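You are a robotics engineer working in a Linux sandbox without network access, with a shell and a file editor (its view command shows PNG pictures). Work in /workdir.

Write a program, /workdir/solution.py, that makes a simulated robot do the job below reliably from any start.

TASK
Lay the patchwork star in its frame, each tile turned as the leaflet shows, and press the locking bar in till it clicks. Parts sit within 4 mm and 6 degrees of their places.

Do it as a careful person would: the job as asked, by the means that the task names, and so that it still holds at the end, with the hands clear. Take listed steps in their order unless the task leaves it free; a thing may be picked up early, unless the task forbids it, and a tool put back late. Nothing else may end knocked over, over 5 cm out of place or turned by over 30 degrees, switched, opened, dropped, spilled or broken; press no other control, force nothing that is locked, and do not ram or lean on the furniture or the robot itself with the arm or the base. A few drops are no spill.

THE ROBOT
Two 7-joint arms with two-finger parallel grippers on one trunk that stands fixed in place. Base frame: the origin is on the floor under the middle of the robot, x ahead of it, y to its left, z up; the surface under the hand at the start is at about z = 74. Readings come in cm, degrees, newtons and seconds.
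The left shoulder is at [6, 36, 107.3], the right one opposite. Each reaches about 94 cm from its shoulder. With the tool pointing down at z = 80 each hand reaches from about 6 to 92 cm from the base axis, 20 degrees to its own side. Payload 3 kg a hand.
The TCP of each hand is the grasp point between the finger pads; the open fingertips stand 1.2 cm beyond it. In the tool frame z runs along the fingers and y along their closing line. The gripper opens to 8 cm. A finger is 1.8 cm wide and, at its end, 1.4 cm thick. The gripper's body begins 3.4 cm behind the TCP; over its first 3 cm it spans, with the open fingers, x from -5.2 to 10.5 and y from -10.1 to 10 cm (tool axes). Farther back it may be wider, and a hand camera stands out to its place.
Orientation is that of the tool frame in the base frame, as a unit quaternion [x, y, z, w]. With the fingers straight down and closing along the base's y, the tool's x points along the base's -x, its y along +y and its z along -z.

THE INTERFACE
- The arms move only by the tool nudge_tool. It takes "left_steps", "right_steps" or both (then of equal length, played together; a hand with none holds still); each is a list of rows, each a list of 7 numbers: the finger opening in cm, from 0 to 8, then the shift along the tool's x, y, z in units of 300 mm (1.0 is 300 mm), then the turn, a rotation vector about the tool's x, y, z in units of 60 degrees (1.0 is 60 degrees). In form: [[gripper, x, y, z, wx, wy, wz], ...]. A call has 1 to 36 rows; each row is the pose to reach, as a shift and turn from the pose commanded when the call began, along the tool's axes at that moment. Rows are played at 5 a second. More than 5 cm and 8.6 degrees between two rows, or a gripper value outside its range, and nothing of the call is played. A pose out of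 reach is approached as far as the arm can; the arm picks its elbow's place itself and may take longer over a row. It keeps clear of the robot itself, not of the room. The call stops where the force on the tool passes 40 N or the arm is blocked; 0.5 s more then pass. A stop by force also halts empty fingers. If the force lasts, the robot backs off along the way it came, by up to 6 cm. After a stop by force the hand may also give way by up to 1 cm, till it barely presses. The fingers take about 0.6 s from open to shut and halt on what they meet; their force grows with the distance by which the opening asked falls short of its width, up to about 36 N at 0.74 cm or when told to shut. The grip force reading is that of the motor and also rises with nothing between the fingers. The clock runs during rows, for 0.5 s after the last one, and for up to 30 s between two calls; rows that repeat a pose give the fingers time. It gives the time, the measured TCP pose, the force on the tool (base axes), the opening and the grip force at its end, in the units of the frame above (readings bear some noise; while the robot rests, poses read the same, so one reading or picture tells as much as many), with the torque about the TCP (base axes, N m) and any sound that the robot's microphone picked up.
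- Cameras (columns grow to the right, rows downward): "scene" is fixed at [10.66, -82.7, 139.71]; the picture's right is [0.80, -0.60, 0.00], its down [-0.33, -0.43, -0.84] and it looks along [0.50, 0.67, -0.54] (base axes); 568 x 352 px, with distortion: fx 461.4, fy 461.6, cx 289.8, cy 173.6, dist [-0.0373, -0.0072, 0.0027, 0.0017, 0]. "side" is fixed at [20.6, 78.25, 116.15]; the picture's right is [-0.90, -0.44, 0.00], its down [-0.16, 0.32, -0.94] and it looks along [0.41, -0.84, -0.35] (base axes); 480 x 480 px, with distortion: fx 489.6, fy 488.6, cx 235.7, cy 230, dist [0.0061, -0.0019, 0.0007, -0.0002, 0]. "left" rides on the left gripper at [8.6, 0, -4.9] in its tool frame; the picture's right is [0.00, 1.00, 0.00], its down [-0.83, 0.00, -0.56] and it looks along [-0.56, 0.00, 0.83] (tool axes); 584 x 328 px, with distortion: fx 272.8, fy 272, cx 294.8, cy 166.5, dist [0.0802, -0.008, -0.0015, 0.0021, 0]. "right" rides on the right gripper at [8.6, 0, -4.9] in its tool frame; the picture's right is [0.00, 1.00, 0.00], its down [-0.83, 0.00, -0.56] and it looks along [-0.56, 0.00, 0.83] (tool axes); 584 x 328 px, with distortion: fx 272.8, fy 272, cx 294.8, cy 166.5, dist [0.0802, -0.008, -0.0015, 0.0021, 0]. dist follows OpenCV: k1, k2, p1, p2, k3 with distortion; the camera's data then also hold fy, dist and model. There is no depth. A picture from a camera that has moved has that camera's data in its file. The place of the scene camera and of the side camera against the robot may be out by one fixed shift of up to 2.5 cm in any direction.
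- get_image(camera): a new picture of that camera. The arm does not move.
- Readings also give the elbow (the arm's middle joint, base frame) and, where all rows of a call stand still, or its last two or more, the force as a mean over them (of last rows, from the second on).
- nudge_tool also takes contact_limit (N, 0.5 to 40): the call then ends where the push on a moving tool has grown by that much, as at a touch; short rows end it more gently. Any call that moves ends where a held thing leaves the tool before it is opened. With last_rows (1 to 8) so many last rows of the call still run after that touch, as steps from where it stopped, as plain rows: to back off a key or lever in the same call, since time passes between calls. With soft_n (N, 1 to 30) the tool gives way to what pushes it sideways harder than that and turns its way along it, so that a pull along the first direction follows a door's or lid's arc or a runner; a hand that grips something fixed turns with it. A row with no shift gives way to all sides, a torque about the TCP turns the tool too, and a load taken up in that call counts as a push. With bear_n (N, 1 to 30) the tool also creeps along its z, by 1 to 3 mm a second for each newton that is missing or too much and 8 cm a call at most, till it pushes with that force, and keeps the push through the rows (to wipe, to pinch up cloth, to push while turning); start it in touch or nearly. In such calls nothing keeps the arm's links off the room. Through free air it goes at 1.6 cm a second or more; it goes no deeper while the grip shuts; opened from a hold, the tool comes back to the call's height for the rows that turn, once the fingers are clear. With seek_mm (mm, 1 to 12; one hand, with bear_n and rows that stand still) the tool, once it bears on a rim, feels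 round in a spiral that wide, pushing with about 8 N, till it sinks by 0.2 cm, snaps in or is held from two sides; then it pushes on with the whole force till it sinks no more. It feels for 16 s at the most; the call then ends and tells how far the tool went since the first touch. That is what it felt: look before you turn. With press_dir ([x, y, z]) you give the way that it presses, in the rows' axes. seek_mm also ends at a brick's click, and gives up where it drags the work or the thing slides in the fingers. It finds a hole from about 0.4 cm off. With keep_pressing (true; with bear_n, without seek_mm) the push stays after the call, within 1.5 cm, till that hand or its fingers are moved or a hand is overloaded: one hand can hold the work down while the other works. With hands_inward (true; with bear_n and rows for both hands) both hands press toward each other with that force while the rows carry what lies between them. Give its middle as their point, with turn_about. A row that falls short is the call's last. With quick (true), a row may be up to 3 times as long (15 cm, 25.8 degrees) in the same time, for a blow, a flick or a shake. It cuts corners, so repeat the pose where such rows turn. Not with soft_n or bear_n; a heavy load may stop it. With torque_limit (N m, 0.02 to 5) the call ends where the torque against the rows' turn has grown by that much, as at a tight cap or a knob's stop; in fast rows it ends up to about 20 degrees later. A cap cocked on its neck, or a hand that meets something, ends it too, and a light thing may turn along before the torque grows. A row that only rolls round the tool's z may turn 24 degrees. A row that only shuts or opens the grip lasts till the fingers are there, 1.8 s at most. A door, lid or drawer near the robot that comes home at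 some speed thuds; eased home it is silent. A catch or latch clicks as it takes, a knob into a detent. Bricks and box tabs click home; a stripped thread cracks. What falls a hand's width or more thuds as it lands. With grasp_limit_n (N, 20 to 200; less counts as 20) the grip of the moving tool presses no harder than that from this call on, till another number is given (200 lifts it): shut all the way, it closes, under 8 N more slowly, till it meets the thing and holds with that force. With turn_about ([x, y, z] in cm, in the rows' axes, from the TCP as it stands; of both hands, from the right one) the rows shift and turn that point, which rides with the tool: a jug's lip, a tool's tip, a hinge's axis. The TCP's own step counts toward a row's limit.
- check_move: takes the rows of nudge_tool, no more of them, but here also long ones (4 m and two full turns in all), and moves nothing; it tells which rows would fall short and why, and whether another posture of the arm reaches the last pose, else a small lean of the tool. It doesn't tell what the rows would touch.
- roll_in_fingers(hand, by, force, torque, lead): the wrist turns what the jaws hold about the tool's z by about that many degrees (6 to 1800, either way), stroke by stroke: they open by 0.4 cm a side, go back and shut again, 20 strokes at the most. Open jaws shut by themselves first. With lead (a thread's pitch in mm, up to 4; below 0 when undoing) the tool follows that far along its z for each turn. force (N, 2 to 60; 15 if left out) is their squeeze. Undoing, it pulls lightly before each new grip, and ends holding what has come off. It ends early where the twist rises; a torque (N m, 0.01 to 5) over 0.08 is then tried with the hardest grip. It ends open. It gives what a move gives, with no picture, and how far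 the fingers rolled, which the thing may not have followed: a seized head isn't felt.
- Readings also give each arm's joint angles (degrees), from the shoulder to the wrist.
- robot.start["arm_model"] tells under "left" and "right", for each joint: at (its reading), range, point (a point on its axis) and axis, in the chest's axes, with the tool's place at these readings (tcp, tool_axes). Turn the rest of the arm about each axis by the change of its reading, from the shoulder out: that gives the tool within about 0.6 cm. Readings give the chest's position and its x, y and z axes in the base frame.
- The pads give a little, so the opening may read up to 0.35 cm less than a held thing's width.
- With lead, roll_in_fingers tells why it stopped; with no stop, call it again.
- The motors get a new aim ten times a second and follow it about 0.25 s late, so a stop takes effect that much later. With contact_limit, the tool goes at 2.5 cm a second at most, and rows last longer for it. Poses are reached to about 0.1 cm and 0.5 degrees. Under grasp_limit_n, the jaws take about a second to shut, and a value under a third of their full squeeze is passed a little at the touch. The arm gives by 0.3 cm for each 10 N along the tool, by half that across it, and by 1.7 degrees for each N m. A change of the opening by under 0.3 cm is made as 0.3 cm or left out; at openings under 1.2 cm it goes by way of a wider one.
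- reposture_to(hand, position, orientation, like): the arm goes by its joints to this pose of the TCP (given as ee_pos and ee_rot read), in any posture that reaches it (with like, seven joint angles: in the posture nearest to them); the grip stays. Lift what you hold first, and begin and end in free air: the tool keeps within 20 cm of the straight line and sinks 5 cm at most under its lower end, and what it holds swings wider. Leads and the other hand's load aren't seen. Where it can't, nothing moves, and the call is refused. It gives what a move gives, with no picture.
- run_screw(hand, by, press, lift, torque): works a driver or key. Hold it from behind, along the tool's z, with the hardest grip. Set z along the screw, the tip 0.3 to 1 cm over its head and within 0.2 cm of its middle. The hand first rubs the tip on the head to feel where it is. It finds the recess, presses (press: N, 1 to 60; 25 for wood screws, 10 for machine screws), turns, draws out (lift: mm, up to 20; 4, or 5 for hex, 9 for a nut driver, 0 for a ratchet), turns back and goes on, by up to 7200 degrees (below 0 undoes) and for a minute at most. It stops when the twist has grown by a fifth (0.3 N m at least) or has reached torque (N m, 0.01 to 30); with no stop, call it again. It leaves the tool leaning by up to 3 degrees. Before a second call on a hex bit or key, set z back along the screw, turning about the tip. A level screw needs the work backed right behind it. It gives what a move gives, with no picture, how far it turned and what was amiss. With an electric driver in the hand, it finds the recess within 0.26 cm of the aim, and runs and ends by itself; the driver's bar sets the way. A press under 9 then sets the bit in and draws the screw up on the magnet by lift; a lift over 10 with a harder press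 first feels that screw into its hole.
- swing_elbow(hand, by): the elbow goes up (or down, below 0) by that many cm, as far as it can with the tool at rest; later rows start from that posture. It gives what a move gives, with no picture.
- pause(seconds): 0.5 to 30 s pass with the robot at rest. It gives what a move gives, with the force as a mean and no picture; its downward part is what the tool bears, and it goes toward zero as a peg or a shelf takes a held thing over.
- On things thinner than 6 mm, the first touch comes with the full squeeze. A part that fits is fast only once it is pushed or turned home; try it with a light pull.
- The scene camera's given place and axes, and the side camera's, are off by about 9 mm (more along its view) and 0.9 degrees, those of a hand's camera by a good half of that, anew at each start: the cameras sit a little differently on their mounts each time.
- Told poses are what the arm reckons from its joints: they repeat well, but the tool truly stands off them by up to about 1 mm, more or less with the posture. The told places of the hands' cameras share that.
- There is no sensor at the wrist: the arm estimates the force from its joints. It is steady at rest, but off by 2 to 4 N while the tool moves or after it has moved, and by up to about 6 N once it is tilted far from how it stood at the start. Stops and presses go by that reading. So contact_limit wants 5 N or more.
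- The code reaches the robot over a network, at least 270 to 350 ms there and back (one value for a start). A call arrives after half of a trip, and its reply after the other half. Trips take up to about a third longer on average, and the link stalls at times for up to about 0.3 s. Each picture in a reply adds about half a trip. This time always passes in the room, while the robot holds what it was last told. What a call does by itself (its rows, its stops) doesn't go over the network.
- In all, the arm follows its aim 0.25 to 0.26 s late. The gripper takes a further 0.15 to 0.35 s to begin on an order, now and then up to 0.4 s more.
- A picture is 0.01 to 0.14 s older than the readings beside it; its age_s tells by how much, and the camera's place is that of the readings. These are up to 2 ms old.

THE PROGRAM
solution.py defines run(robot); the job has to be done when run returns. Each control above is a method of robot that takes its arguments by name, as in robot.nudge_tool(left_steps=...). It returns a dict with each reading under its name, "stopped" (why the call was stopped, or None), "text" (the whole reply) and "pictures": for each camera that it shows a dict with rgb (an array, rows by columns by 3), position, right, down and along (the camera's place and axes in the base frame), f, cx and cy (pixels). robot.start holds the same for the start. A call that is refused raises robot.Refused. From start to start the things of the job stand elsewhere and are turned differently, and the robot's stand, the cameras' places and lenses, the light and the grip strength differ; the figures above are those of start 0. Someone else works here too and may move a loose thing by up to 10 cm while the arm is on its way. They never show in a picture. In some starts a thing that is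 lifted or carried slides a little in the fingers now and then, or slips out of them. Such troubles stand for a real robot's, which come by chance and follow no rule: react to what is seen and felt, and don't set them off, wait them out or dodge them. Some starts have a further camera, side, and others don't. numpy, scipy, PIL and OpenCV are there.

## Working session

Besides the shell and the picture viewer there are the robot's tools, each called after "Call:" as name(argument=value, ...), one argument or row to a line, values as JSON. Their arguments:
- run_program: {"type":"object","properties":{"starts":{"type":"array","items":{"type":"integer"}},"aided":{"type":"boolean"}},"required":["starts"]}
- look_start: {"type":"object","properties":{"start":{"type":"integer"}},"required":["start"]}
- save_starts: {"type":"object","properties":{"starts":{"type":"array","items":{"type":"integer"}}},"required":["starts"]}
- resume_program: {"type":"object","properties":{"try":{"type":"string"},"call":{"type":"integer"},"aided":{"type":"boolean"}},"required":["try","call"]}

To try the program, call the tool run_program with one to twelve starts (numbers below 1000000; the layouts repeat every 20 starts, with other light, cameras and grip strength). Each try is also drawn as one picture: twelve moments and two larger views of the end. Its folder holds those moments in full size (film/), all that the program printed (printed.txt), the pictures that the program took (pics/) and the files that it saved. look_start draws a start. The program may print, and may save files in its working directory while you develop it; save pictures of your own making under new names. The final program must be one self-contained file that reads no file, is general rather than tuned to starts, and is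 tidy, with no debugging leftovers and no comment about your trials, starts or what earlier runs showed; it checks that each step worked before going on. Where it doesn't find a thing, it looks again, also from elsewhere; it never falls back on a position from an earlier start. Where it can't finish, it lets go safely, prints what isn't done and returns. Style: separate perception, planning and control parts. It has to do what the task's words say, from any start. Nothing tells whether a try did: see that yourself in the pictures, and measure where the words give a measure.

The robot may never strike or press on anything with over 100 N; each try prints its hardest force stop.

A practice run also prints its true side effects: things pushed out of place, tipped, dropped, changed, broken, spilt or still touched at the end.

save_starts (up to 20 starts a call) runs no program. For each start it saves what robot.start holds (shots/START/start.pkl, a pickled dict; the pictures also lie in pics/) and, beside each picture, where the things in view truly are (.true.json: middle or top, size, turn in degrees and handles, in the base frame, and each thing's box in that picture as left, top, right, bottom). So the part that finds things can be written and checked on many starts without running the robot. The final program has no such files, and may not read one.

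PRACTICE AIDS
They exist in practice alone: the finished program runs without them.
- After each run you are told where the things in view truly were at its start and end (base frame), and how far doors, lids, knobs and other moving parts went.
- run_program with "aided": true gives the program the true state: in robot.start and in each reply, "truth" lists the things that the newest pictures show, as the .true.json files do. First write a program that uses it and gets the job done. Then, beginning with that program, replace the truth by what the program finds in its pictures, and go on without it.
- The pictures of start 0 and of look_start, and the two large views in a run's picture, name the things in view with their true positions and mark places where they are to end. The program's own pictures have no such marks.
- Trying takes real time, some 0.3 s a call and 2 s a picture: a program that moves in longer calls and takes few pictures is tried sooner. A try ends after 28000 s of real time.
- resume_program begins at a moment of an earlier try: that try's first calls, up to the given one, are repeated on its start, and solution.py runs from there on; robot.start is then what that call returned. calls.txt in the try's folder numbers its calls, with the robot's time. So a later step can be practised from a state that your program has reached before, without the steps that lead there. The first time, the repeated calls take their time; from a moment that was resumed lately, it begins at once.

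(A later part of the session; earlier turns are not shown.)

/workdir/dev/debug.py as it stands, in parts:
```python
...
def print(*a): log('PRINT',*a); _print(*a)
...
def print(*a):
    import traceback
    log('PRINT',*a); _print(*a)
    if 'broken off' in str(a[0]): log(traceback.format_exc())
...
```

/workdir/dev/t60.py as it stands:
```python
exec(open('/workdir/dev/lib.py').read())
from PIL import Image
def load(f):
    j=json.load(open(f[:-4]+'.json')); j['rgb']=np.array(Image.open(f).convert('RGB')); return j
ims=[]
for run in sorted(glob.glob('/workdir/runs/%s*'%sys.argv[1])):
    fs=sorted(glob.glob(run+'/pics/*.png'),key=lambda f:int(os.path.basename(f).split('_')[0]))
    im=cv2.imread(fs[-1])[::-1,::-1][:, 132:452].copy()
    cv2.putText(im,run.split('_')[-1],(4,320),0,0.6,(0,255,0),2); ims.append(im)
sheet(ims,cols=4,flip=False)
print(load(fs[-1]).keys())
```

Call:
run_program(
  starts=[127,128,129,130,131,132,133,134,135,136,137,138],
)

```text
start 127: the program ran to its end; ended at 1058 s after 613 calls; force stops 0; side effects: none; picture: runs/034_start127/film.png
truly, at the start (base frame, cm): plain tile middle [54.1, 6.4, 74.9], turned -43.0 degrees; star point tile middle [80.7, 11.0, 75.9], turned 60.0 degrees; star point tile middle [80.7, -36.7, 75.9], turned -94.0 degrees; plain tile middle [60.3, 21.8, 75.9], turned 54.0 degrees; star point tile middle [88.4, 22.8, 75.6], turned 41.0 degrees; pinwheel tile middle [63.2, -31.9, 75.9], turned -43.0 degrees; pinwheel tile middle [88.6, 33.3, 75.6], turned -17.0 degrees; star point tile middle [79.8, -21.4, 75.9], turned -3.0 degrees; star point tile middle [70.1, 10.4, 75.9], turned -8.0 degrees; pinwheel tile middle [68.1, 36.4, 75.9], turned -120.0 degrees; pinwheel tile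 middle [87.6, -36.2, 75.8], turned 72.0 degrees; star point tile middle [70.2, -22.5, 75.9], turned -145.0 degrees; plain tile middle [80.9, -28.8, 75.9], turned -178.0 degrees; star point tile middle [76.2, 25.3, 75.9], turned -8.0 degrees; star point tile middle [72.2, -38.0, 75.9], turned -140.0 degrees; plain tile middle [55.8, -19.3, 75.6], turned -148.0 degrees
truly, at the end (base frame, cm): plain tile middle [79.0, 2.6, 76.7], turned 90.0 degrees; star point tile middle [74.5, -10.6, 76.7], turned -1.0 degrees; star point tile middle [65.7, -1.6, 76.7], turned 0.0 degrees; plain tile middle [65.6, -10.5, 76.7], turned -90.0 degrees; star point tile middle [65.7, -6.0, 76.7], turned -90.0 degrees; pinwheel tile middle [74.5, -1.7, 76.7], turned 90.0 degrees; pinwheel tile middle [70.1, -1.8, 76.7], turned 180.0 degrees; star point tile middle [70.0, -10.7, 76.7], turned 90.0 degrees; star point tile middle [78.9, -6.2, 76.7], turned 179.0 degrees; pinwheel tile middle [74.5, -6.1, 76.7], turned -1.0 degrees; pinwheel tile middle [70.1, -6.2, 76.7], turned -90.0 degrees; star point tile middle [79.0, -1.8, 76.7], turned 90.0 degrees; plain tile middle [78.9, -10.7, 76.7], turned -91.0 degrees; star point tile middle [70.1, 2.8, 76.7], turned 180.0 degrees; star point tile middle [74.5, 2.8, 76.7], turned -90.0 degrees; plain tile middle [65.7, 2.8, 76.7], turned 90.0 degrees
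the pinwheel tile of row 3, place 3: the fingers didn't get hold of the tile
The star is laid and the bar has clicked home.

start 128: the program ran to its end; ended at 939 s after 551 calls; force stops 0; side effects: none; picture: runs/034_start128/film.png
truly, at the start (base frame, cm): plain tile middle [46.6, 14.8, 75.7], turned 134.0 degrees; star point tile middle [67.3, 22.3, 75.9], turned 111.0 degrees; star point tile middle [77.7, -43.1, 75.8], turned -117.0 degrees; plain tile middle [43.9, -6.6, 74.9], turned 26.0 degrees; star point tile middle [57.9, 22.2, 75.9], turned 143.0 degrees; pinwheel tile middle [47.7, -36.2, 75.9], turned -48.0 degrees; pinwheel tile middle [74.4, 38.0, 75.9], turned 82.0 degrees; star point tile middle [71.3, -22.1, 75.9], turned 99.0 degrees; star point tile middle [74.7, 24.6, 75.9], turned 143.0 degrees; pinwheel tile middle [61.1, 30.9, 75.9], turned -64.0 degrees; pinwheel tile middle [61.6, -37.8, 75.9], turned 5.0 degrees; star point tile middle [58.6, -20.3, 75.9], turned -115.0 degrees; plain tile middle [77.7, -32.8, 75.8], turned -110.0 degrees; star point tile middle [66.1, 37.8, 75.9], turned -172.0 degrees; star point tile middle [66.4, -28.9, 75.9], turned -99.0 degrees; plain tile middle [44.9, -17.6, 75.4], turned 34.0 degrees
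truly, at the end (base frame, cm): plain tile middle [55.7, 2.8, 76.7], turned -90.0 degrees; star point tile middle [55.8, -1.6, 76.7], turned 0.0 degrees; star point tile middle [55.8, -6.0, 76.7], turned -90.0 degrees; plain tile middle [69.0, 2.9, 76.7], turned -90.0 degrees; star point tile middle [69.1, -6.0, 76.7], turned -180.0 degrees; pinwheel tile middle [60.2, -6.0, 76.7], turned -90.0 degrees; pinwheel tile middle [64.6, -1.6, 76.7], turned 90.0 degrees; star point tile middle [64.7, -10.4, 76.7], turned 0.0 degrees; star point tile middle [60.1, -10.4, 76.7], turned 90.0 degrees; pinwheel tile middle [64.7, -6.0, 76.7], turned 0.0 degrees; pinwheel tile middle [60.2, -1.6, 76.7], turned -180.0 degrees; star point tile middle [69.0, -1.5, 76.7], turned 90.0 degrees; plain tile middle [55.7, -10.5, 76.7], turned -90.0 degrees; star point tile middle [64.6, 2.8, 76.7], turned -90.0 degrees; star point tile middle [60.2, 2.8, 76.7], turned -180.0 degrees; plain tile middle [69.1, -10.4, 76.7], turned -90.0 degrees
the star tile of row 2, place 4: the tile was not where it had been seen
the pinwheel tile of row 3, place 3: the tile slipped out of the fingers
the plain tile of row 4, place 4: seen from near, the grip had no room
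The star is laid and the bar has clicked home.

start 129: the program ran to its end; ended at 1071 s after 589 calls; force stops 0; side effects: none; picture: runs/034_start129/film.png
truly, at the start (base frame, cm): plain tile middle [50.6, -14.9, 75.5], turned 171.0 degrees; star point tile middle [66.7, 13.8, 75.9], turned -28.0 degrees; star point tile middle [65.7, -34.7, 75.9], turned 18.0 degrees; plain tile middle [58.4, 19.0, 75.9], turned 148.0 degrees; star point tile middle [69.1, 32.7, 75.9], turned -112.0 degrees; pinwheel tile middle [58.4, -40.9, 75.9], turned -57.0 degrees; pinwheel tile middle [78.7, 33.8, 75.9], turned 180.0 degrees; star point tile middle [75.9, -25.9, 75.9], turned -4.0 degrees; star point tile middle [84.8, 22.7, 75.4], turned -7.0 degrees; pinwheel tile middle [76.2, 15.3, 75.9], turned 126.0 degrees; pinwheel tile middle [65.9, -43.1, 75.9], turned -78.0 degrees; star point tile middle [67.2, -25.9, 75.9], turned 175.0 degrees; plain tile middle [82.8, -34.5, 75.8], turned -119.0 degrees; star point tile middle [65.5, 6.5, 75.9], turned -9.0 degrees; star point tile middle [75.2, -32.5, 75.9], turned 82.0 degrees; plain tile middle [56.1, -26.2, 75.9], turned 83.0 degrees
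truly, at the end (base frame, cm): plain tile middle [74.0, -1.1, 76.7], turned -90.0 degrees; star point tile middle [69.6, -1.1, 76.7], turned -90.0 degrees; star point tile middle [69.6, -14.4, 76.7], turned 0.0 degrees; plain tile middle [60.8, -1.1, 76.7], turned -180.0 degrees; star point tile middle [60.9, -5.5, 76.7], turned 0.0 degrees; pinwheel tile middle [69.7, -5.5, 76.7], turned 90.0 degrees; pinwheel tile middle [69.7, -9.9, 76.7], turned 0.0 degrees; star point tile middle [65.2, -14.4, 76.7], turned 90.0 degrees; star point tile middle [60.7, -9.9, 76.7], turned -90.0 degrees; pinwheel tile middle [65.3, -5.5, 76.7], turned 180.0 degrees; pinwheel tile middle [65.3, -10.0, 76.7], turned -90.0 degrees; star point tile middle [74.1, -10.0, 76.7], turned 180.0 degrees; plain tile middle [60.8, -14.4, 76.7], turned -90.0 degrees; star point tile middle [74.1, -5.6, 76.7], turned 90.0 degrees; star point tile middle [65.2, -1.1, 76.7], turned 180.0 degrees; plain tile middle [74.0, -14.5, 76.7], turned 90.0 degrees
the plain tile of row 4, place 4: the fingers didn't get hold of the tile
The star is laid and the bar has clicked home.

start 130: the program ran to its end; ended at 1599 s after 923 calls; force stops 0; side effects: none; picture: runs/034_start130/film.png
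truly, at the start (base frame, cm): plain tile middle [44.8, -12.8, 74.9], turned 7.0 degrees; star point tile middle [77.9, 24.8, 75.8], turned -125.0 degrees; star point tile middle [77.1, -35.5, 75.9], turned -65.0 degrees; plain tile middle [51.6, 14.3, 75.9], turned 155.0 degrees; star point tile middle [68.9, 13.4, 75.9], turned 108.0 degrees; pinwheel tile middle [45.1, 0.9, 75.5], turned -123.0 degrees; pinwheel tile middle [64.2, 32.8, 75.9], turned 127.0 degrees; star point tile middle [70.9, -20.9, 75.9], turned -4.0 degrees; star point tile middle [70.6, 21.2, 75.9], turned -4.0 degrees; pinwheel tile middle [72.1, 39.3, 75.8], turned 156.0 degrees; pinwheel tile middle [62.1, -37.0, 75.9], turned -176.0 degrees; star point tile middle [59.5, -25.7, 75.9], turned -20.0 degrees; plain tile middle [70.3, -38.4, 75.9], turned -96.0 degrees; star point tile middle [60.3, 14.3, 75.9], turned -10.0 degrees; star point tile middle [77.9, -44.2, 75.7], turned 179.0 degrees; plain tile middle [45.0, -6.3, 75.4], turned -100.0 degrees
truly, at the end (base frame, cm): plain tile middle [69.0, 3.2, 76.7], turned -90.0 degrees; star point tile middle [55.7, -5.5, 76.7], turned -90.0 degrees; star point tile middle [64.5, -10.0, 76.7], turned 0.0 degrees; plain tile middle [55.7, 3.3, 76.7], turned 180.0 degrees; star point tile middle [60.2, 3.2, 76.7], turned 180.0 degrees; pinwheel tile middle [64.6, -5.6, 76.7], turned 0.0 degrees; pinwheel tile middle [60.2, -1.2, 76.7], turned 180.0 degrees; star point tile middle [60.1, -10.0, 76.7], turned 90.0 degrees; star point tile middle [69.0, -5.7, 76.7], turned 180.0 degrees; pinwheel tile middle [60.1, -5.6, 76.7], turned -90.0 degrees; pinwheel tile middle [64.6, -1.2, 76.7], turned 90.0 degrees; star point tile middle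 [64.6, 3.2, 76.7], turned -90.0 degrees; plain tile middle [55.6, -10.0, 76.7], turned -90.0 degrees; star point tile middle [69.0, -1.3, 76.7], turned 90.0 degrees; star point tile middle [55.7, -1.1, 76.7], turned 0.0 degrees; plain tile middle [68.9, -10.1, 76.7], turned 0.0 degrees
the pinwheel tile of row 2, place 2: something kept the tile out of its cell
the pinwheel tile of row 2, place 2: the tile was not where it had been seen
the star tile of row 3, place 4: seen from near, the grip had no room
The star is laid and the bar has clicked home.

start 131: the program ran to its end; ended at 988 s after 582 calls; force stops 0; side effects: none; picture: runs/034_start131/film.png
truly, at the start (base frame, cm): plain tile middle [63.8, 30.6, 75.9], turned -73.0 degrees; star point tile middle [84.9, 41.8, 75.9], turned 81.0 degrees; star point tile middle [84.7, -32.3, 75.9], turned -121.0 degrees; plain tile middle [55.1, 20.2, 75.5], turned -40.0 degrees; star point tile middle [70.8, 22.4, 75.9], turned 78.0 degrees; pinwheel tile middle [55.1, -16.6, 75.4], turned 78.0 degrees; pinwheel tile middle [77.7, 34.4, 75.9], turned 71.0 degrees; star point tile middle [82.5, -17.8, 75.9], turned -92.0 degrees; star point tile middle [81.7, 22.7, 75.9], turned -84.0 degrees; pinwheel tile middle [89.0, 34.8, 75.5], turned 67.0 degrees; pinwheel tile middle [76.0, -32.8, 75.9], turned -32.0 degrees; star point tile middle [72.2, -15.9, 75.9], turned 175.0 degrees; plain tile middle [84.8, -24.6, 75.9], turned 111.0 degrees; star point tile middle [72.1, 41.0, 75.9], turned 95.0 degrees; star point tile middle [72.4, -23.9, 75.9], turned 3.0 degrees; plain tile middle [60.5, -34.4, 75.9], turned 66.0 degrees
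truly, at the end (base frame, cm): plain tile middle [79.0, 7.9, 76.7], turned 0.0 degrees; star point tile middle [65.7, 3.4, 76.7], turned 0.0 degrees; star point tile middle [70.1, 7.9, 76.7], turned -180.0 degrees; plain tile middle [65.7, 7.8, 76.7], turned 90.0 degrees; star point tile middle [79.0, 3.5, 76.7], turned 90.0 degrees; pinwheel tile middle [74.6, -1.1, 76.7], turned 0.0 degrees; pinwheel tile middle [70.1, 3.5, 76.7], turned -180.0 degrees; star point tile middle [74.6, -5.6, 76.7], turned 0.0 degrees; star point tile middle [65.7, -1.0, 76.7], turned -90.0 degrees; pinwheel tile middle [70.1, -0.9, 76.7], turned -90.0 degrees; pinwheel tile middle [74.6, 3.3, 76.7], turned 90.0 degrees; star point tile middle [79.0, -1.1, 76.7], turned -180.0 degrees; plain tile middle [65.7, -5.5, 76.7], turned -180.0 degrees; star point tile middle [70.2, -5.4, 76.7], turned 90.0 degrees; star point tile middle [74.5, 7.7, 76.7], turned -90.0 degrees; plain tile middle [79.0, -5.5, 76.7], turned 90.0 degrees
The star is laid and the bar has clicked home.

start 132: the program ran to its end; ended at 1177 s after 674 calls; force stops 0; side effects: none; picture: runs/034_start132/film.png
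truly, at the start (base frame, cm): plain tile middle [52.7, -15.2, 75.9], turned 0.0 degrees; star point tile middle [73.5, 7.1, 75.9], turned -87.0 degrees; star point tile middle [78.7, -43.9, 75.9], turned 151.0 degrees; plain tile middle [50.8, -4.9, 75.5], turned 10.0 degrees; star point tile middle [67.0, 16.1, 75.9], turned 3.0 degrees; pinwheel tile middle [59.8, -25.0, 75.9], turned 34.0 degrees; pinwheel tile middle [68.8, 30.4, 75.9], turned 147.0 degrees; star point tile middle [77.9, -25.3, 75.9], turned -36.0 degrees; star point tile middle [83.8, 18.6, 75.6], turned 142.0 degrees; pinwheel tile middle [74.4, 16.9, 75.9], turned -116.0 degrees; pinwheel tile middle [67.1, -42.0, 75.9], turned -176.0 degrees; star point tile middle [67.2, -25.9, 75.9], turned 175.0 degrees; plain tile middle [75.9, -33.8, 75.9], turned -178.0 degrees; star point tile middle [84.6, 26.3, 75.5], turned -46.0 degrees; star point tile middle [67.4, -33.9, 75.9], turned 3.0 degrees; plain tile middle [58.0, -40.8, 75.9], turned 160.0 degrees
truly, at the end (base frame, cm): plain tile middle [74.0, -2.2, 76.7], turned -90.0 degrees; star point tile middle [74.1, -11.2, 76.7], turned 180.0 degrees; star point tile middle [65.2, -2.2, 76.7], turned -180.0 degrees; plain tile middle [74.0, -15.7, 76.7], turned 89.0 degrees; star point tile middle [74.1, -6.6, 76.7], turned 90.0 degrees; pinwheel tile middle [69.7, -6.8, 76.7], turned 90.0 degrees; pinwheel tile middle [65.3, -11.1, 76.7], turned -90.0 degrees; star point tile middle [60.9, -11.1, 76.7], turned -90.0 degrees; star point tile middle [65.2, -15.6, 76.7], turned 89.0 degrees; pinwheel tile middle [65.1, -6.6, 76.7], turned 180.0 degrees; pinwheel tile middle [69.7, -11.2, 76.7], turned 0.0 degrees; star point tile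 middle [69.6, -2.3, 76.7], turned -90.0 degrees; plain tile middle [60.7, -2.2, 76.7], turned -90.0 degrees; star point tile middle [60.7, -6.7, 76.7], turned 0.0 degrees; star point tile middle [69.6, -15.7, 76.7], turned -1.0 degrees; plain tile middle [60.8, -15.6, 76.7], turned -180.0 degrees
the star tile of row 1, place 3: something kept the tile out of its cell
The star is laid and the bar has clicked home.

start 133: the program ran to its end; ended at 1135 s after 619 calls; force stops 0; side effects: none; picture: runs/034_start133/film.png
truly, at the start (base frame, cm): plain tile middle [57.0, 31.9, 75.9], turned -166.0 degrees; star point tile middle [64.5, 13.4, 75.9], turned -65.0 degrees; star point tile middle [75.7, -36.7, 75.9], turned -94.0 degrees; plain tile middle [49.7, 13.8, 75.4], turned 129.0 degrees; star point tile middle [67.0, 21.1, 75.9], turned 3.0 degrees; pinwheel tile middle [60.3, -31.8, 75.9], turned -47.0 degrees; pinwheel tile middle [83.6, 35.5, 75.6], turned -111.0 degrees; star point tile middle [75.9, -20.9, 75.9], turned -4.0 degrees; star point tile middle [77.6, 23.1, 75.9], turned 9.0 degrees; pinwheel tile middle [75.6, 13.1, 75.9], turned -176.0 degrees; pinwheel tile middle [66.0, -47.8, 75.7], turned -162.0 degrees; star point tile middle [68.4, -19.0, 75.9], turned -95.0 degrees; plain tile middle [81.9, -29.5, 75.9], turned 152.0 degrees; star point tile middle [67.0, 30.2, 75.9], turned -36.0 degrees; star point tile middle [69.3, -27.2, 75.9], turned 39.0 degrees; plain tile middle [49.5, -18.5, 74.9], turned -173.0 degrees
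truly, at the end (base frame, cm): plain tile middle [60.8, -10.3, 76.7], turned 90.0 degrees; star point tile middle [65.2, -10.3, 76.7], turned 90.0 degrees; star point tile middle [69.6, -10.3, 76.7], turned 0.0 degrees; plain tile middle [60.7, 2.9, 76.7], turned 0.0 degrees; star point tile middle [74.1, -1.5, 76.7], turned 90.0 degrees; pinwheel tile middle [69.6, -1.5, 76.7], turned 90.0 degrees; pinwheel tile middle [65.2, -5.9, 76.7], turned -90.0 degrees; star point tile middle [65.2, 2.9, 76.7], turned 180.0 degrees; star point tile middle [60.8, -1.5, 76.7], turned 0.0 degrees; pinwheel tile middle [69.6, -5.9, 76.7], turned 0.0 degrees; pinwheel tile middle [65.2, -1.5, 76.7], turned 180.0 degrees; star point tile middle [69.6, 2.9, 76.7], turned -90.0 degrees; plain tile middle [74.0, -10.4, 76.7], turned 180.0 degrees; star point tile middle [60.8, -5.9, 76.7], turned -90.0 degrees; star point tile middle [74.0, -5.9, 76.7], turned 180.0 degrees; plain tile middle [74.1, 2.9, 76.7], turned 90.0 degrees
the pinwheel tile of row 3, place 3: seen from near, the grip had no room
The star is laid and the bar has clicked home.

start 134: the program ran to its end; ended at 1001 s after 582 calls; force stops 0; side effects: none; picture: runs/034_start134/film.png
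truly, at the start (base frame, cm): plain tile middle [45.8, 23.9, 75.5], turned -175.0 degrees; star point tile middle [57.9, 29.0, 75.9], turned -15.0 degrees; star point tile middle [78.4, -37.4, 75.6], turned 172.0 degrees; plain tile middle [46.4, -1.5, 75.6], turned 108.0 degrees; star point tile middle [66.3, 17.6, 75.9], turned 171.0 degrees; pinwheel tile middle [50.5, -28.3, 75.9], turned 156.0 degrees; pinwheel tile middle [66.7, 37.1, 75.9], turned 12.0 degrees; star point tile middle [72.7, -18.7, 75.9], turned -23.0 degrees; star point tile middle [74.7, 20.7, 75.9], turned 9.0 degrees; pinwheel tile middle [59.2, 37.0, 75.9], turned -16.0 degrees; pinwheel tile middle [69.1, -27.2, 75.9], turned 92.0 degrees; star point tile middle [61.4, -20.1, 75.9], turned -167.0 degrees; plain tile middle [69.2, -37.0, 75.9], turned 128.0 degrees; star point tile middle [74.2, 29.1, 75.9], turned -107.0 degrees; star point tile middle [75.5, -29.2, 75.9], turned 3.0 degrees; plain tile middle [51.8, -19.7, 75.9], turned 55.0 degrees
truly, at the end (base frame, cm): plain tile middle [55.6, -10.3, 76.7], turned -89.0 degrees; star point tile middle [64.4, 3.0, 76.7], turned -90.0 degrees; star point tile middle [55.5, -5.8, 76.7], turned -89.0 degrees; plain tile middle [68.9, 3.1, 76.7], turned 0.0 degrees; star point tile middle [68.9, -5.8, 76.7], turned -180.0 degrees; pinwheel tile middle [64.5, -1.4, 76.7], turned 90.0 degrees; pinwheel tile middle [60.1, -1.4, 76.7], turned -180.0 degrees; star point tile middle [60.0, -10.3, 76.7], turned 91.0 degrees; star point tile middle [59.9, 3.0, 76.7], turned -180.0 degrees; pinwheel tile middle [64.5, -5.8, 76.7], turned 0.0 degrees; pinwheel tile middle [60.0, -5.8, 76.7], turned -89.0 degrees; star point tile middle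 [68.9, -1.3, 76.7], turned 91.0 degrees; plain tile middle [55.4, 3.0, 76.7], turned 90.0 degrees; star point tile middle [64.5, -10.2, 76.7], turned 1.0 degrees; star point tile middle [55.5, -1.4, 76.7], turned 0.0 degrees; plain tile middle [68.9, -10.2, 76.7], turned -89.0 degrees
the plain tile of row 1, place 4: the tile slipped out of the fingers
the pinwheel tile of row 3, place 3: the tile slipped out of the fingers
The star is laid and the bar has clicked home.

start 135: the program ran to its end; ended at 1045 s after 616 calls; force stops 0; side effects: none; picture: runs/034_start135/film.png
truly, at the start (base frame, cm): plain tile middle [45.0, -13.5, 75.5], turned 127.0 degrees; star point tile middle [72.7, 11.3, 75.9], turned -92.0 degrees; star point tile middle [78.3, -44.3, 75.6], turned 82.0 degrees; plain tile middle [56.3, 18.7, 75.9], turned -132.0 degrees; star point tile middle [71.3, 18.0, 75.9], turned -78.0 degrees; pinwheel tile middle [47.6, -25.0, 75.9], turned 4.0 degrees; pinwheel tile middle [78.7, 19.9, 75.5], turned 172.0 degrees; star point tile middle [72.7, -29.2, 75.9], turned -18.0 degrees; star point tile middle [66.0, 31.5, 75.9], turned 40.0 degrees; pinwheel tile middle [63.7, 14.9, 75.9], turned -81.0 degrees; pinwheel tile middle [59.9, -40.9, 75.9], turned 85.0 degrees; star point tile middle [62.2, -25.9, 75.9], turned 175.0 degrees; plain tile middle [75.2, -51.4, 75.9], turned 93.0 degrees; star point tile middle [77.1, 28.3, 75.9], turned -115.0 degrees; star point tile middle [62.4, -33.9, 75.9], turned 3.0 degrees; plain tile middle [46.8, -34.0, 75.8], turned 37.0 degrees
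truly, at the end (base frame, cm): plain tile middle [69.0, -2.1, 76.7], turned -180.0 degrees; star point tile middle [69.0, -10.9, 76.7], turned -180.0 degrees; star point tile middle [55.7, -11.1, 76.7], turned -90.0 degrees; plain tile middle [69.0, -15.3, 76.7], turned 90.0 degrees; star point tile middle [64.5, -2.1, 76.7], turned -90.0 degrees; pinwheel tile middle [64.5, -6.5, 76.7], turned 90.0 degrees; pinwheel tile middle [60.1, -10.9, 76.7], turned -90.0 degrees; star point tile middle [60.2, -15.5, 76.7], turned 91.0 degrees; star point tile middle [64.6, -15.3, 76.7], turned 1.0 degrees; pinwheel tile middle [64.5, -10.9, 76.7], turned 0.0 degrees; pinwheel tile middle [60.1, -6.5, 76.7], turned -180.0 degrees; star point tile middle [60.1, -2.1, 76.7], turned -180.0 degrees; plain tile middle [55.6, -2.3, 76.7], turned 90.0 degrees; star point tile middle [69.0, -6.5, 76.7], turned 90.0 degrees; star point tile middle [55.7, -6.7, 76.7], turned 0.0 degrees; plain tile middle [55.8, -15.6, 76.7], turned 90.0 degrees
the star tile of row 3, place 1: the tile slipped out of the fingers
the star tile of row 4, place 3: the tile slipped out of the fingers
The star is laid and the bar has clicked home.

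start 136: the program ran to its end; ended at 1121 s after 591 calls; force stops 0; side effects: none; picture: runs/034_start136/film.png
truly, at the start (base frame, cm): plain tile middle [56.3, -8.7, 75.6], turned -18.0 degrees; star point tile middle [73.4, 18.9, 75.9], turned 51.0 degrees; star point tile middle [75.6, -41.5, 75.9], turned -38.0 degrees; plain tile middle [56.0, 6.8, 75.6], turned 139.0 degrees; star point tile middle [81.2, 18.0, 75.9], turned -147.0 degrees; pinwheel tile middle [64.4, -34.4, 75.9], turned -164.0 degrees; pinwheel tile middle [77.0, 43.1, 75.9], turned -60.0 degrees; star point tile middle [80.9, -15.9, 75.9], turned -4.0 degrees; star point tile middle [80.6, 26.2, 75.9], turned -4.0 degrees; pinwheel tile middle [86.5, 42.2, 75.9], turned -111.0 degrees; pinwheel tile middle [72.1, -32.0, 75.9], turned -176.0 degrees; star point tile middle [72.2, -15.9, 75.9], turned 175.0 degrees; plain tile middle [79.2, -26.4, 75.9], turned -129.0 degrees; star point tile middle [77.6, 35.1, 75.9], turned 27.0 degrees; star point tile middle [72.4, -23.9, 75.9], turned 3.0 degrees; plain tile middle [58.7, 16.7, 75.9], turned -22.0 degrees
truly, at the end (base frame, cm): plain tile middle [79.0, 7.7, 76.7], turned -90.0 degrees; star point tile middle [79.0, 3.3, 76.7], turned 90.0 degrees; star point tile middle [74.6, -5.7, 76.7], turned 0.0 degrees; plain tile middle [79.0, -5.5, 76.7], turned 90.0 degrees; star point tile middle [70.2, -5.5, 76.7], turned 90.0 degrees; pinwheel tile middle [74.6, -1.1, 76.7], turned 0.0 degrees; pinwheel tile middle [70.1, 3.3, 76.7], turned -180.0 degrees; star point tile middle [65.8, -1.1, 76.7], turned -90.0 degrees; star point tile middle [70.1, 7.7, 76.7], turned -180.0 degrees; pinwheel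 tile middle [70.2, -1.1, 76.7], turned -90.0 degrees; pinwheel tile middle [74.6, 3.3, 76.7], turned 90.0 degrees; star point tile middle [79.1, -1.1, 76.7], turned -180.0 degrees; plain tile middle [65.8, -5.5, 76.7], turned -90.0 degrees; star point tile middle [65.7, 3.3, 76.7], turned 0.0 degrees; star point tile middle [74.6, 7.7, 76.7], turned -90.0 degrees; plain tile middle [65.7, 7.7, 76.7], turned -180.0 degrees
the locking bar: it had to be drawn into the open first
the locking bar: it slipped out of the fingers
The star is laid and the bar has clicked home.

start 137: the program ran to its end; ended at 1041 s after 603 calls; force stops 0; side effects: none; picture: runs/034_start137/film.png
truly, at the start (base frame, cm): plain tile middle [47.0, 10.4, 75.8], turned 159.0 degrees; star point tile middle [79.9, 32.3, 75.4], turned 159.0 degrees; star point tile middle [78.4, -39.3, 75.6], turned 90.0 degrees; plain tile middle [51.8, 18.4, 75.9], turned 23.0 degrees; star point tile middle [60.8, 35.7, 75.9], turned -123.0 degrees; pinwheel tile middle [52.3, -31.0, 75.9], turned 59.0 degrees; pinwheel tile middle [78.5, 22.8, 75.6], turned -142.0 degrees; star point tile middle [72.1, -22.1, 75.9], turned -26.0 degrees; star point tile middle [63.5, 13.2, 75.9], turned -7.0 degrees; pinwheel tile middle [60.1, 20.7, 75.9], turned -96.0 degrees; pinwheel tile middle [62.1, -37.0, 75.9], turned -176.0 degrees; star point tile middle [62.9, -18.8, 75.9], turned 57.0 degrees; plain tile middle [70.8, -39.3, 75.9], turned -171.0 degrees; star point tile middle [72.0, 37.6, 75.9], turned -108.0 degrees; star point tile middle [62.4, -28.9, 75.9], turned 3.0 degrees; plain tile middle [51.2, -39.1, 75.9], turned 60.0 degrees
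truly, at the end (base frame, cm): plain tile middle [69.0, -10.5, 76.7], turned -90.0 degrees; star point tile middle [55.7, -6.1, 76.7], turned -90.0 degrees; star point tile middle [55.8, -1.7, 76.7], turned 0.0 degrees; plain tile middle [69.1, 2.8, 76.7], turned -90.0 degrees; star point tile middle [64.6, 2.8, 76.7], turned -90.0 degrees; pinwheel tile middle [64.6, -6.1, 76.7], turned 0.0 degrees; pinwheel tile middle [60.2, -6.0, 76.7], turned -90.0 degrees; star point tile middle [60.1, -10.4, 76.7], turned 90.0 degrees; star point tile middle [69.0, -6.0, 76.7], turned 180.0 degrees; pinwheel tile middle [64.6, -1.6, 76.7], turned 90.0 degrees; pinwheel tile middle [60.2, -1.6, 76.7], turned 180.0 degrees; star point tile middle [69.0, -1.6, 76.7], turned 90.0 degrees; plain tile middle [55.7, 2.8, 76.7], turned -90.0 degrees; star point tile middle [60.2, 2.8, 76.7], turned 180.0 degrees; star point tile middle [64.6, -10.5, 76.7], turned 0.0 degrees; plain tile middle [55.7, -10.5, 76.7], turned 90.0 degrees
the plain tile of row 1, place 1: the tile was not where it had been seen
the pinwheel tile of row 2, place 3: seen from near, the grip had no room
The star is laid and the bar has clicked home.

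start 138: the program ran to its end; ended at 1177 s after 654 calls; force stops 0; side effects: none; picture: runs/034_start138/film.png
truly, at the start (base frame, cm): plain tile middle [54.6, 36.1, 75.9], turned 110.0 degrees; star point tile middle [74.4, 41.1, 75.9], turned 140.0 degrees; star point tile middle [71.4, -23.2, 75.9], turned -89.0 degrees; plain tile middle [46.4, 31.1, 75.7], turned -17.0 degrees; star point tile middle [66.8, 43.5, 75.9], turned 72.0 degrees; pinwheel tile middle [55.4, -24.4, 75.9], turned -124.0 degrees; pinwheel tile middle [58.6, 43.0, 75.9], turned -95.0 degrees; star point tile middle [70.9, -15.9, 75.9], turned -4.0 degrees; star point tile middle [58.2, 18.9, 75.9], turned 152.0 degrees; pinwheel tile middle [78.8, 32.8, 75.5], turned 22.0 degrees; pinwheel tile middle [78.3, -32.0, 75.6], turned -178.0 degrees; star point tile middle [62.2, -15.9, 75.9], turned 175.0 degrees; plain tile middle [65.1, -23.7, 75.9], turned 90.0 degrees; star point tile middle [66.5, 20.8, 75.9], turned 98.0 degrees; star point tile middle [61.1, -33.8, 75.9], turned 12.0 degrees; plain tile middle [46.0, -26.6, 75.6], turned 66.0 degrees
truly, at the end (base frame, cm): plain tile middle [68.6, 8.1, 76.7], turned 0.0 degrees; star point tile middle [64.2, -5.2, 76.7], turned 0.0 degrees; star point tile middle [59.8, 8.1, 76.7], turned 180.0 degrees; plain tile middle [55.3, 8.1, 76.7], turned -90.0 degrees; star point tile middle [59.8, -5.2, 76.7], turned 90.0 degrees; pinwheel tile middle [64.2, 3.7, 76.7], turned 90.0 degrees; pinwheel tile middle [64.2, -0.8, 76.7], turned 0.0 degrees; star point tile middle [55.4, -0.8, 76.7], turned -90.0 degrees; star point tile middle [68.6, -0.8, 76.7], turned 180.0 degrees; pinwheel tile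 middle [59.8, -0.8, 76.7], turned -90.0 degrees; pinwheel tile middle [59.8, 3.7, 76.7], turned 180.0 degrees; star point tile middle [68.6, 3.6, 76.7], turned 90.0 degrees; plain tile middle [55.4, -5.2, 76.7], turned 90.0 degrees; star point tile middle [64.2, 8.1, 76.7], turned -90.0 degrees; star point tile middle [55.4, 3.6, 76.7], turned 0.0 degrees; plain tile middle [68.6, -5.2, 76.7], turned 180.0 degrees
the star tile of row 4, place 2: the tile slipped out of the fingers
the locking bar: it slipped out of the fingers
the locking bar: it had to be drawn into the open first
The star is laid and the bar has clicked home.
```

```bash
cd /workdir; cp solution.py dev/good034.py; python3 dev/t60.py 034; python3 dev/t62.py 034
```

```text
dict_keys(['position', 'right', 'down', 'along', 'f', 'cx', 'cy', 'fy', 'dist', 'model', 'age_s', 'rgb'])
start127 unseen 0 max 0.22 6 [0.03 0.22] yaw 0.6
start128 unseen 0 max 0.26 7 [0.1  0.24] yaw 0.3
start129 unseen 0 max 0.28 11 [0.21 0.2 ] yaw 0.8
start130 unseen 0 max 0.32 11 [0.18 0.26] yaw 0.6
start131 unseen 0 max 0.21 11 [-0.09  0.19] yaw 0.4
start132 unseen 0 max 0.28 14 [0.28 0.04] yaw 1.0
start133 unseen 0 max 0.31 15 [0.21 0.23] yaw 0.3
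start134 unseen 0 max 0.27 7 [0.06 0.27] yaw 0.7
start135 unseen 0 max 0.25 7 [0.03 0.24] yaw 0.5
start136 unseen 0 max 0.30 15 [0.21 0.22] yaw 1.0
start137 unseen 0 max 0.24 11 [-0.01  0.24] yaw 0.4
start138 unseen 0 max 0.28 15 [0.25 0.11] yaw 0.4
```

View /workdir/view/sheet.png

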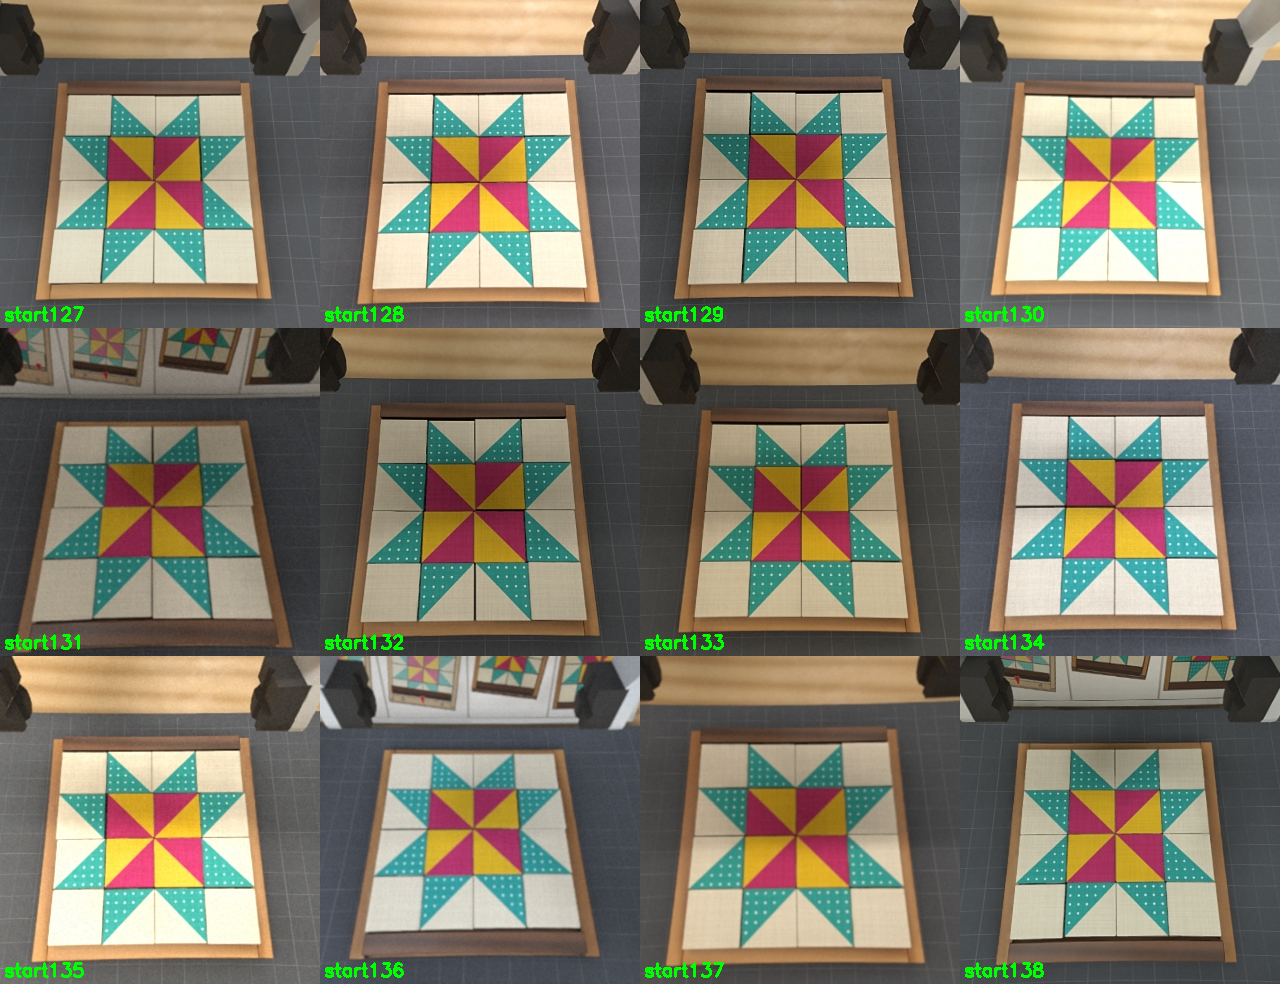

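```bash
cd /workdir && cmp solution.py dev/good034.py && echo "identical to the version of the last run" && python3 -c "import ast;ast.parse(open('solution.py').read());print('parses')" && wc -l solution.py && echo "--- file access / truth / debugging leftovers:" && (grep -nE "\bopen\(|pickle|imwrite|imread|np\.load|np\.save|truth|TODO|DEBUG" solution.py || echo none) && echo "--- imports:" && grep -nE "^(import|from) " solution.py
```

```text
identical to the version of the last run
parses
2719 solution.py
--- file access / truth / debugging leftovers:
none
--- imports:
6:import contextlib
7:import copy
8:import itertools
9:import math
10:from dataclasses import dataclass, field
12:import cv2
13:import numpy as np
14:from scipy.spatial.transform import Rotation
```

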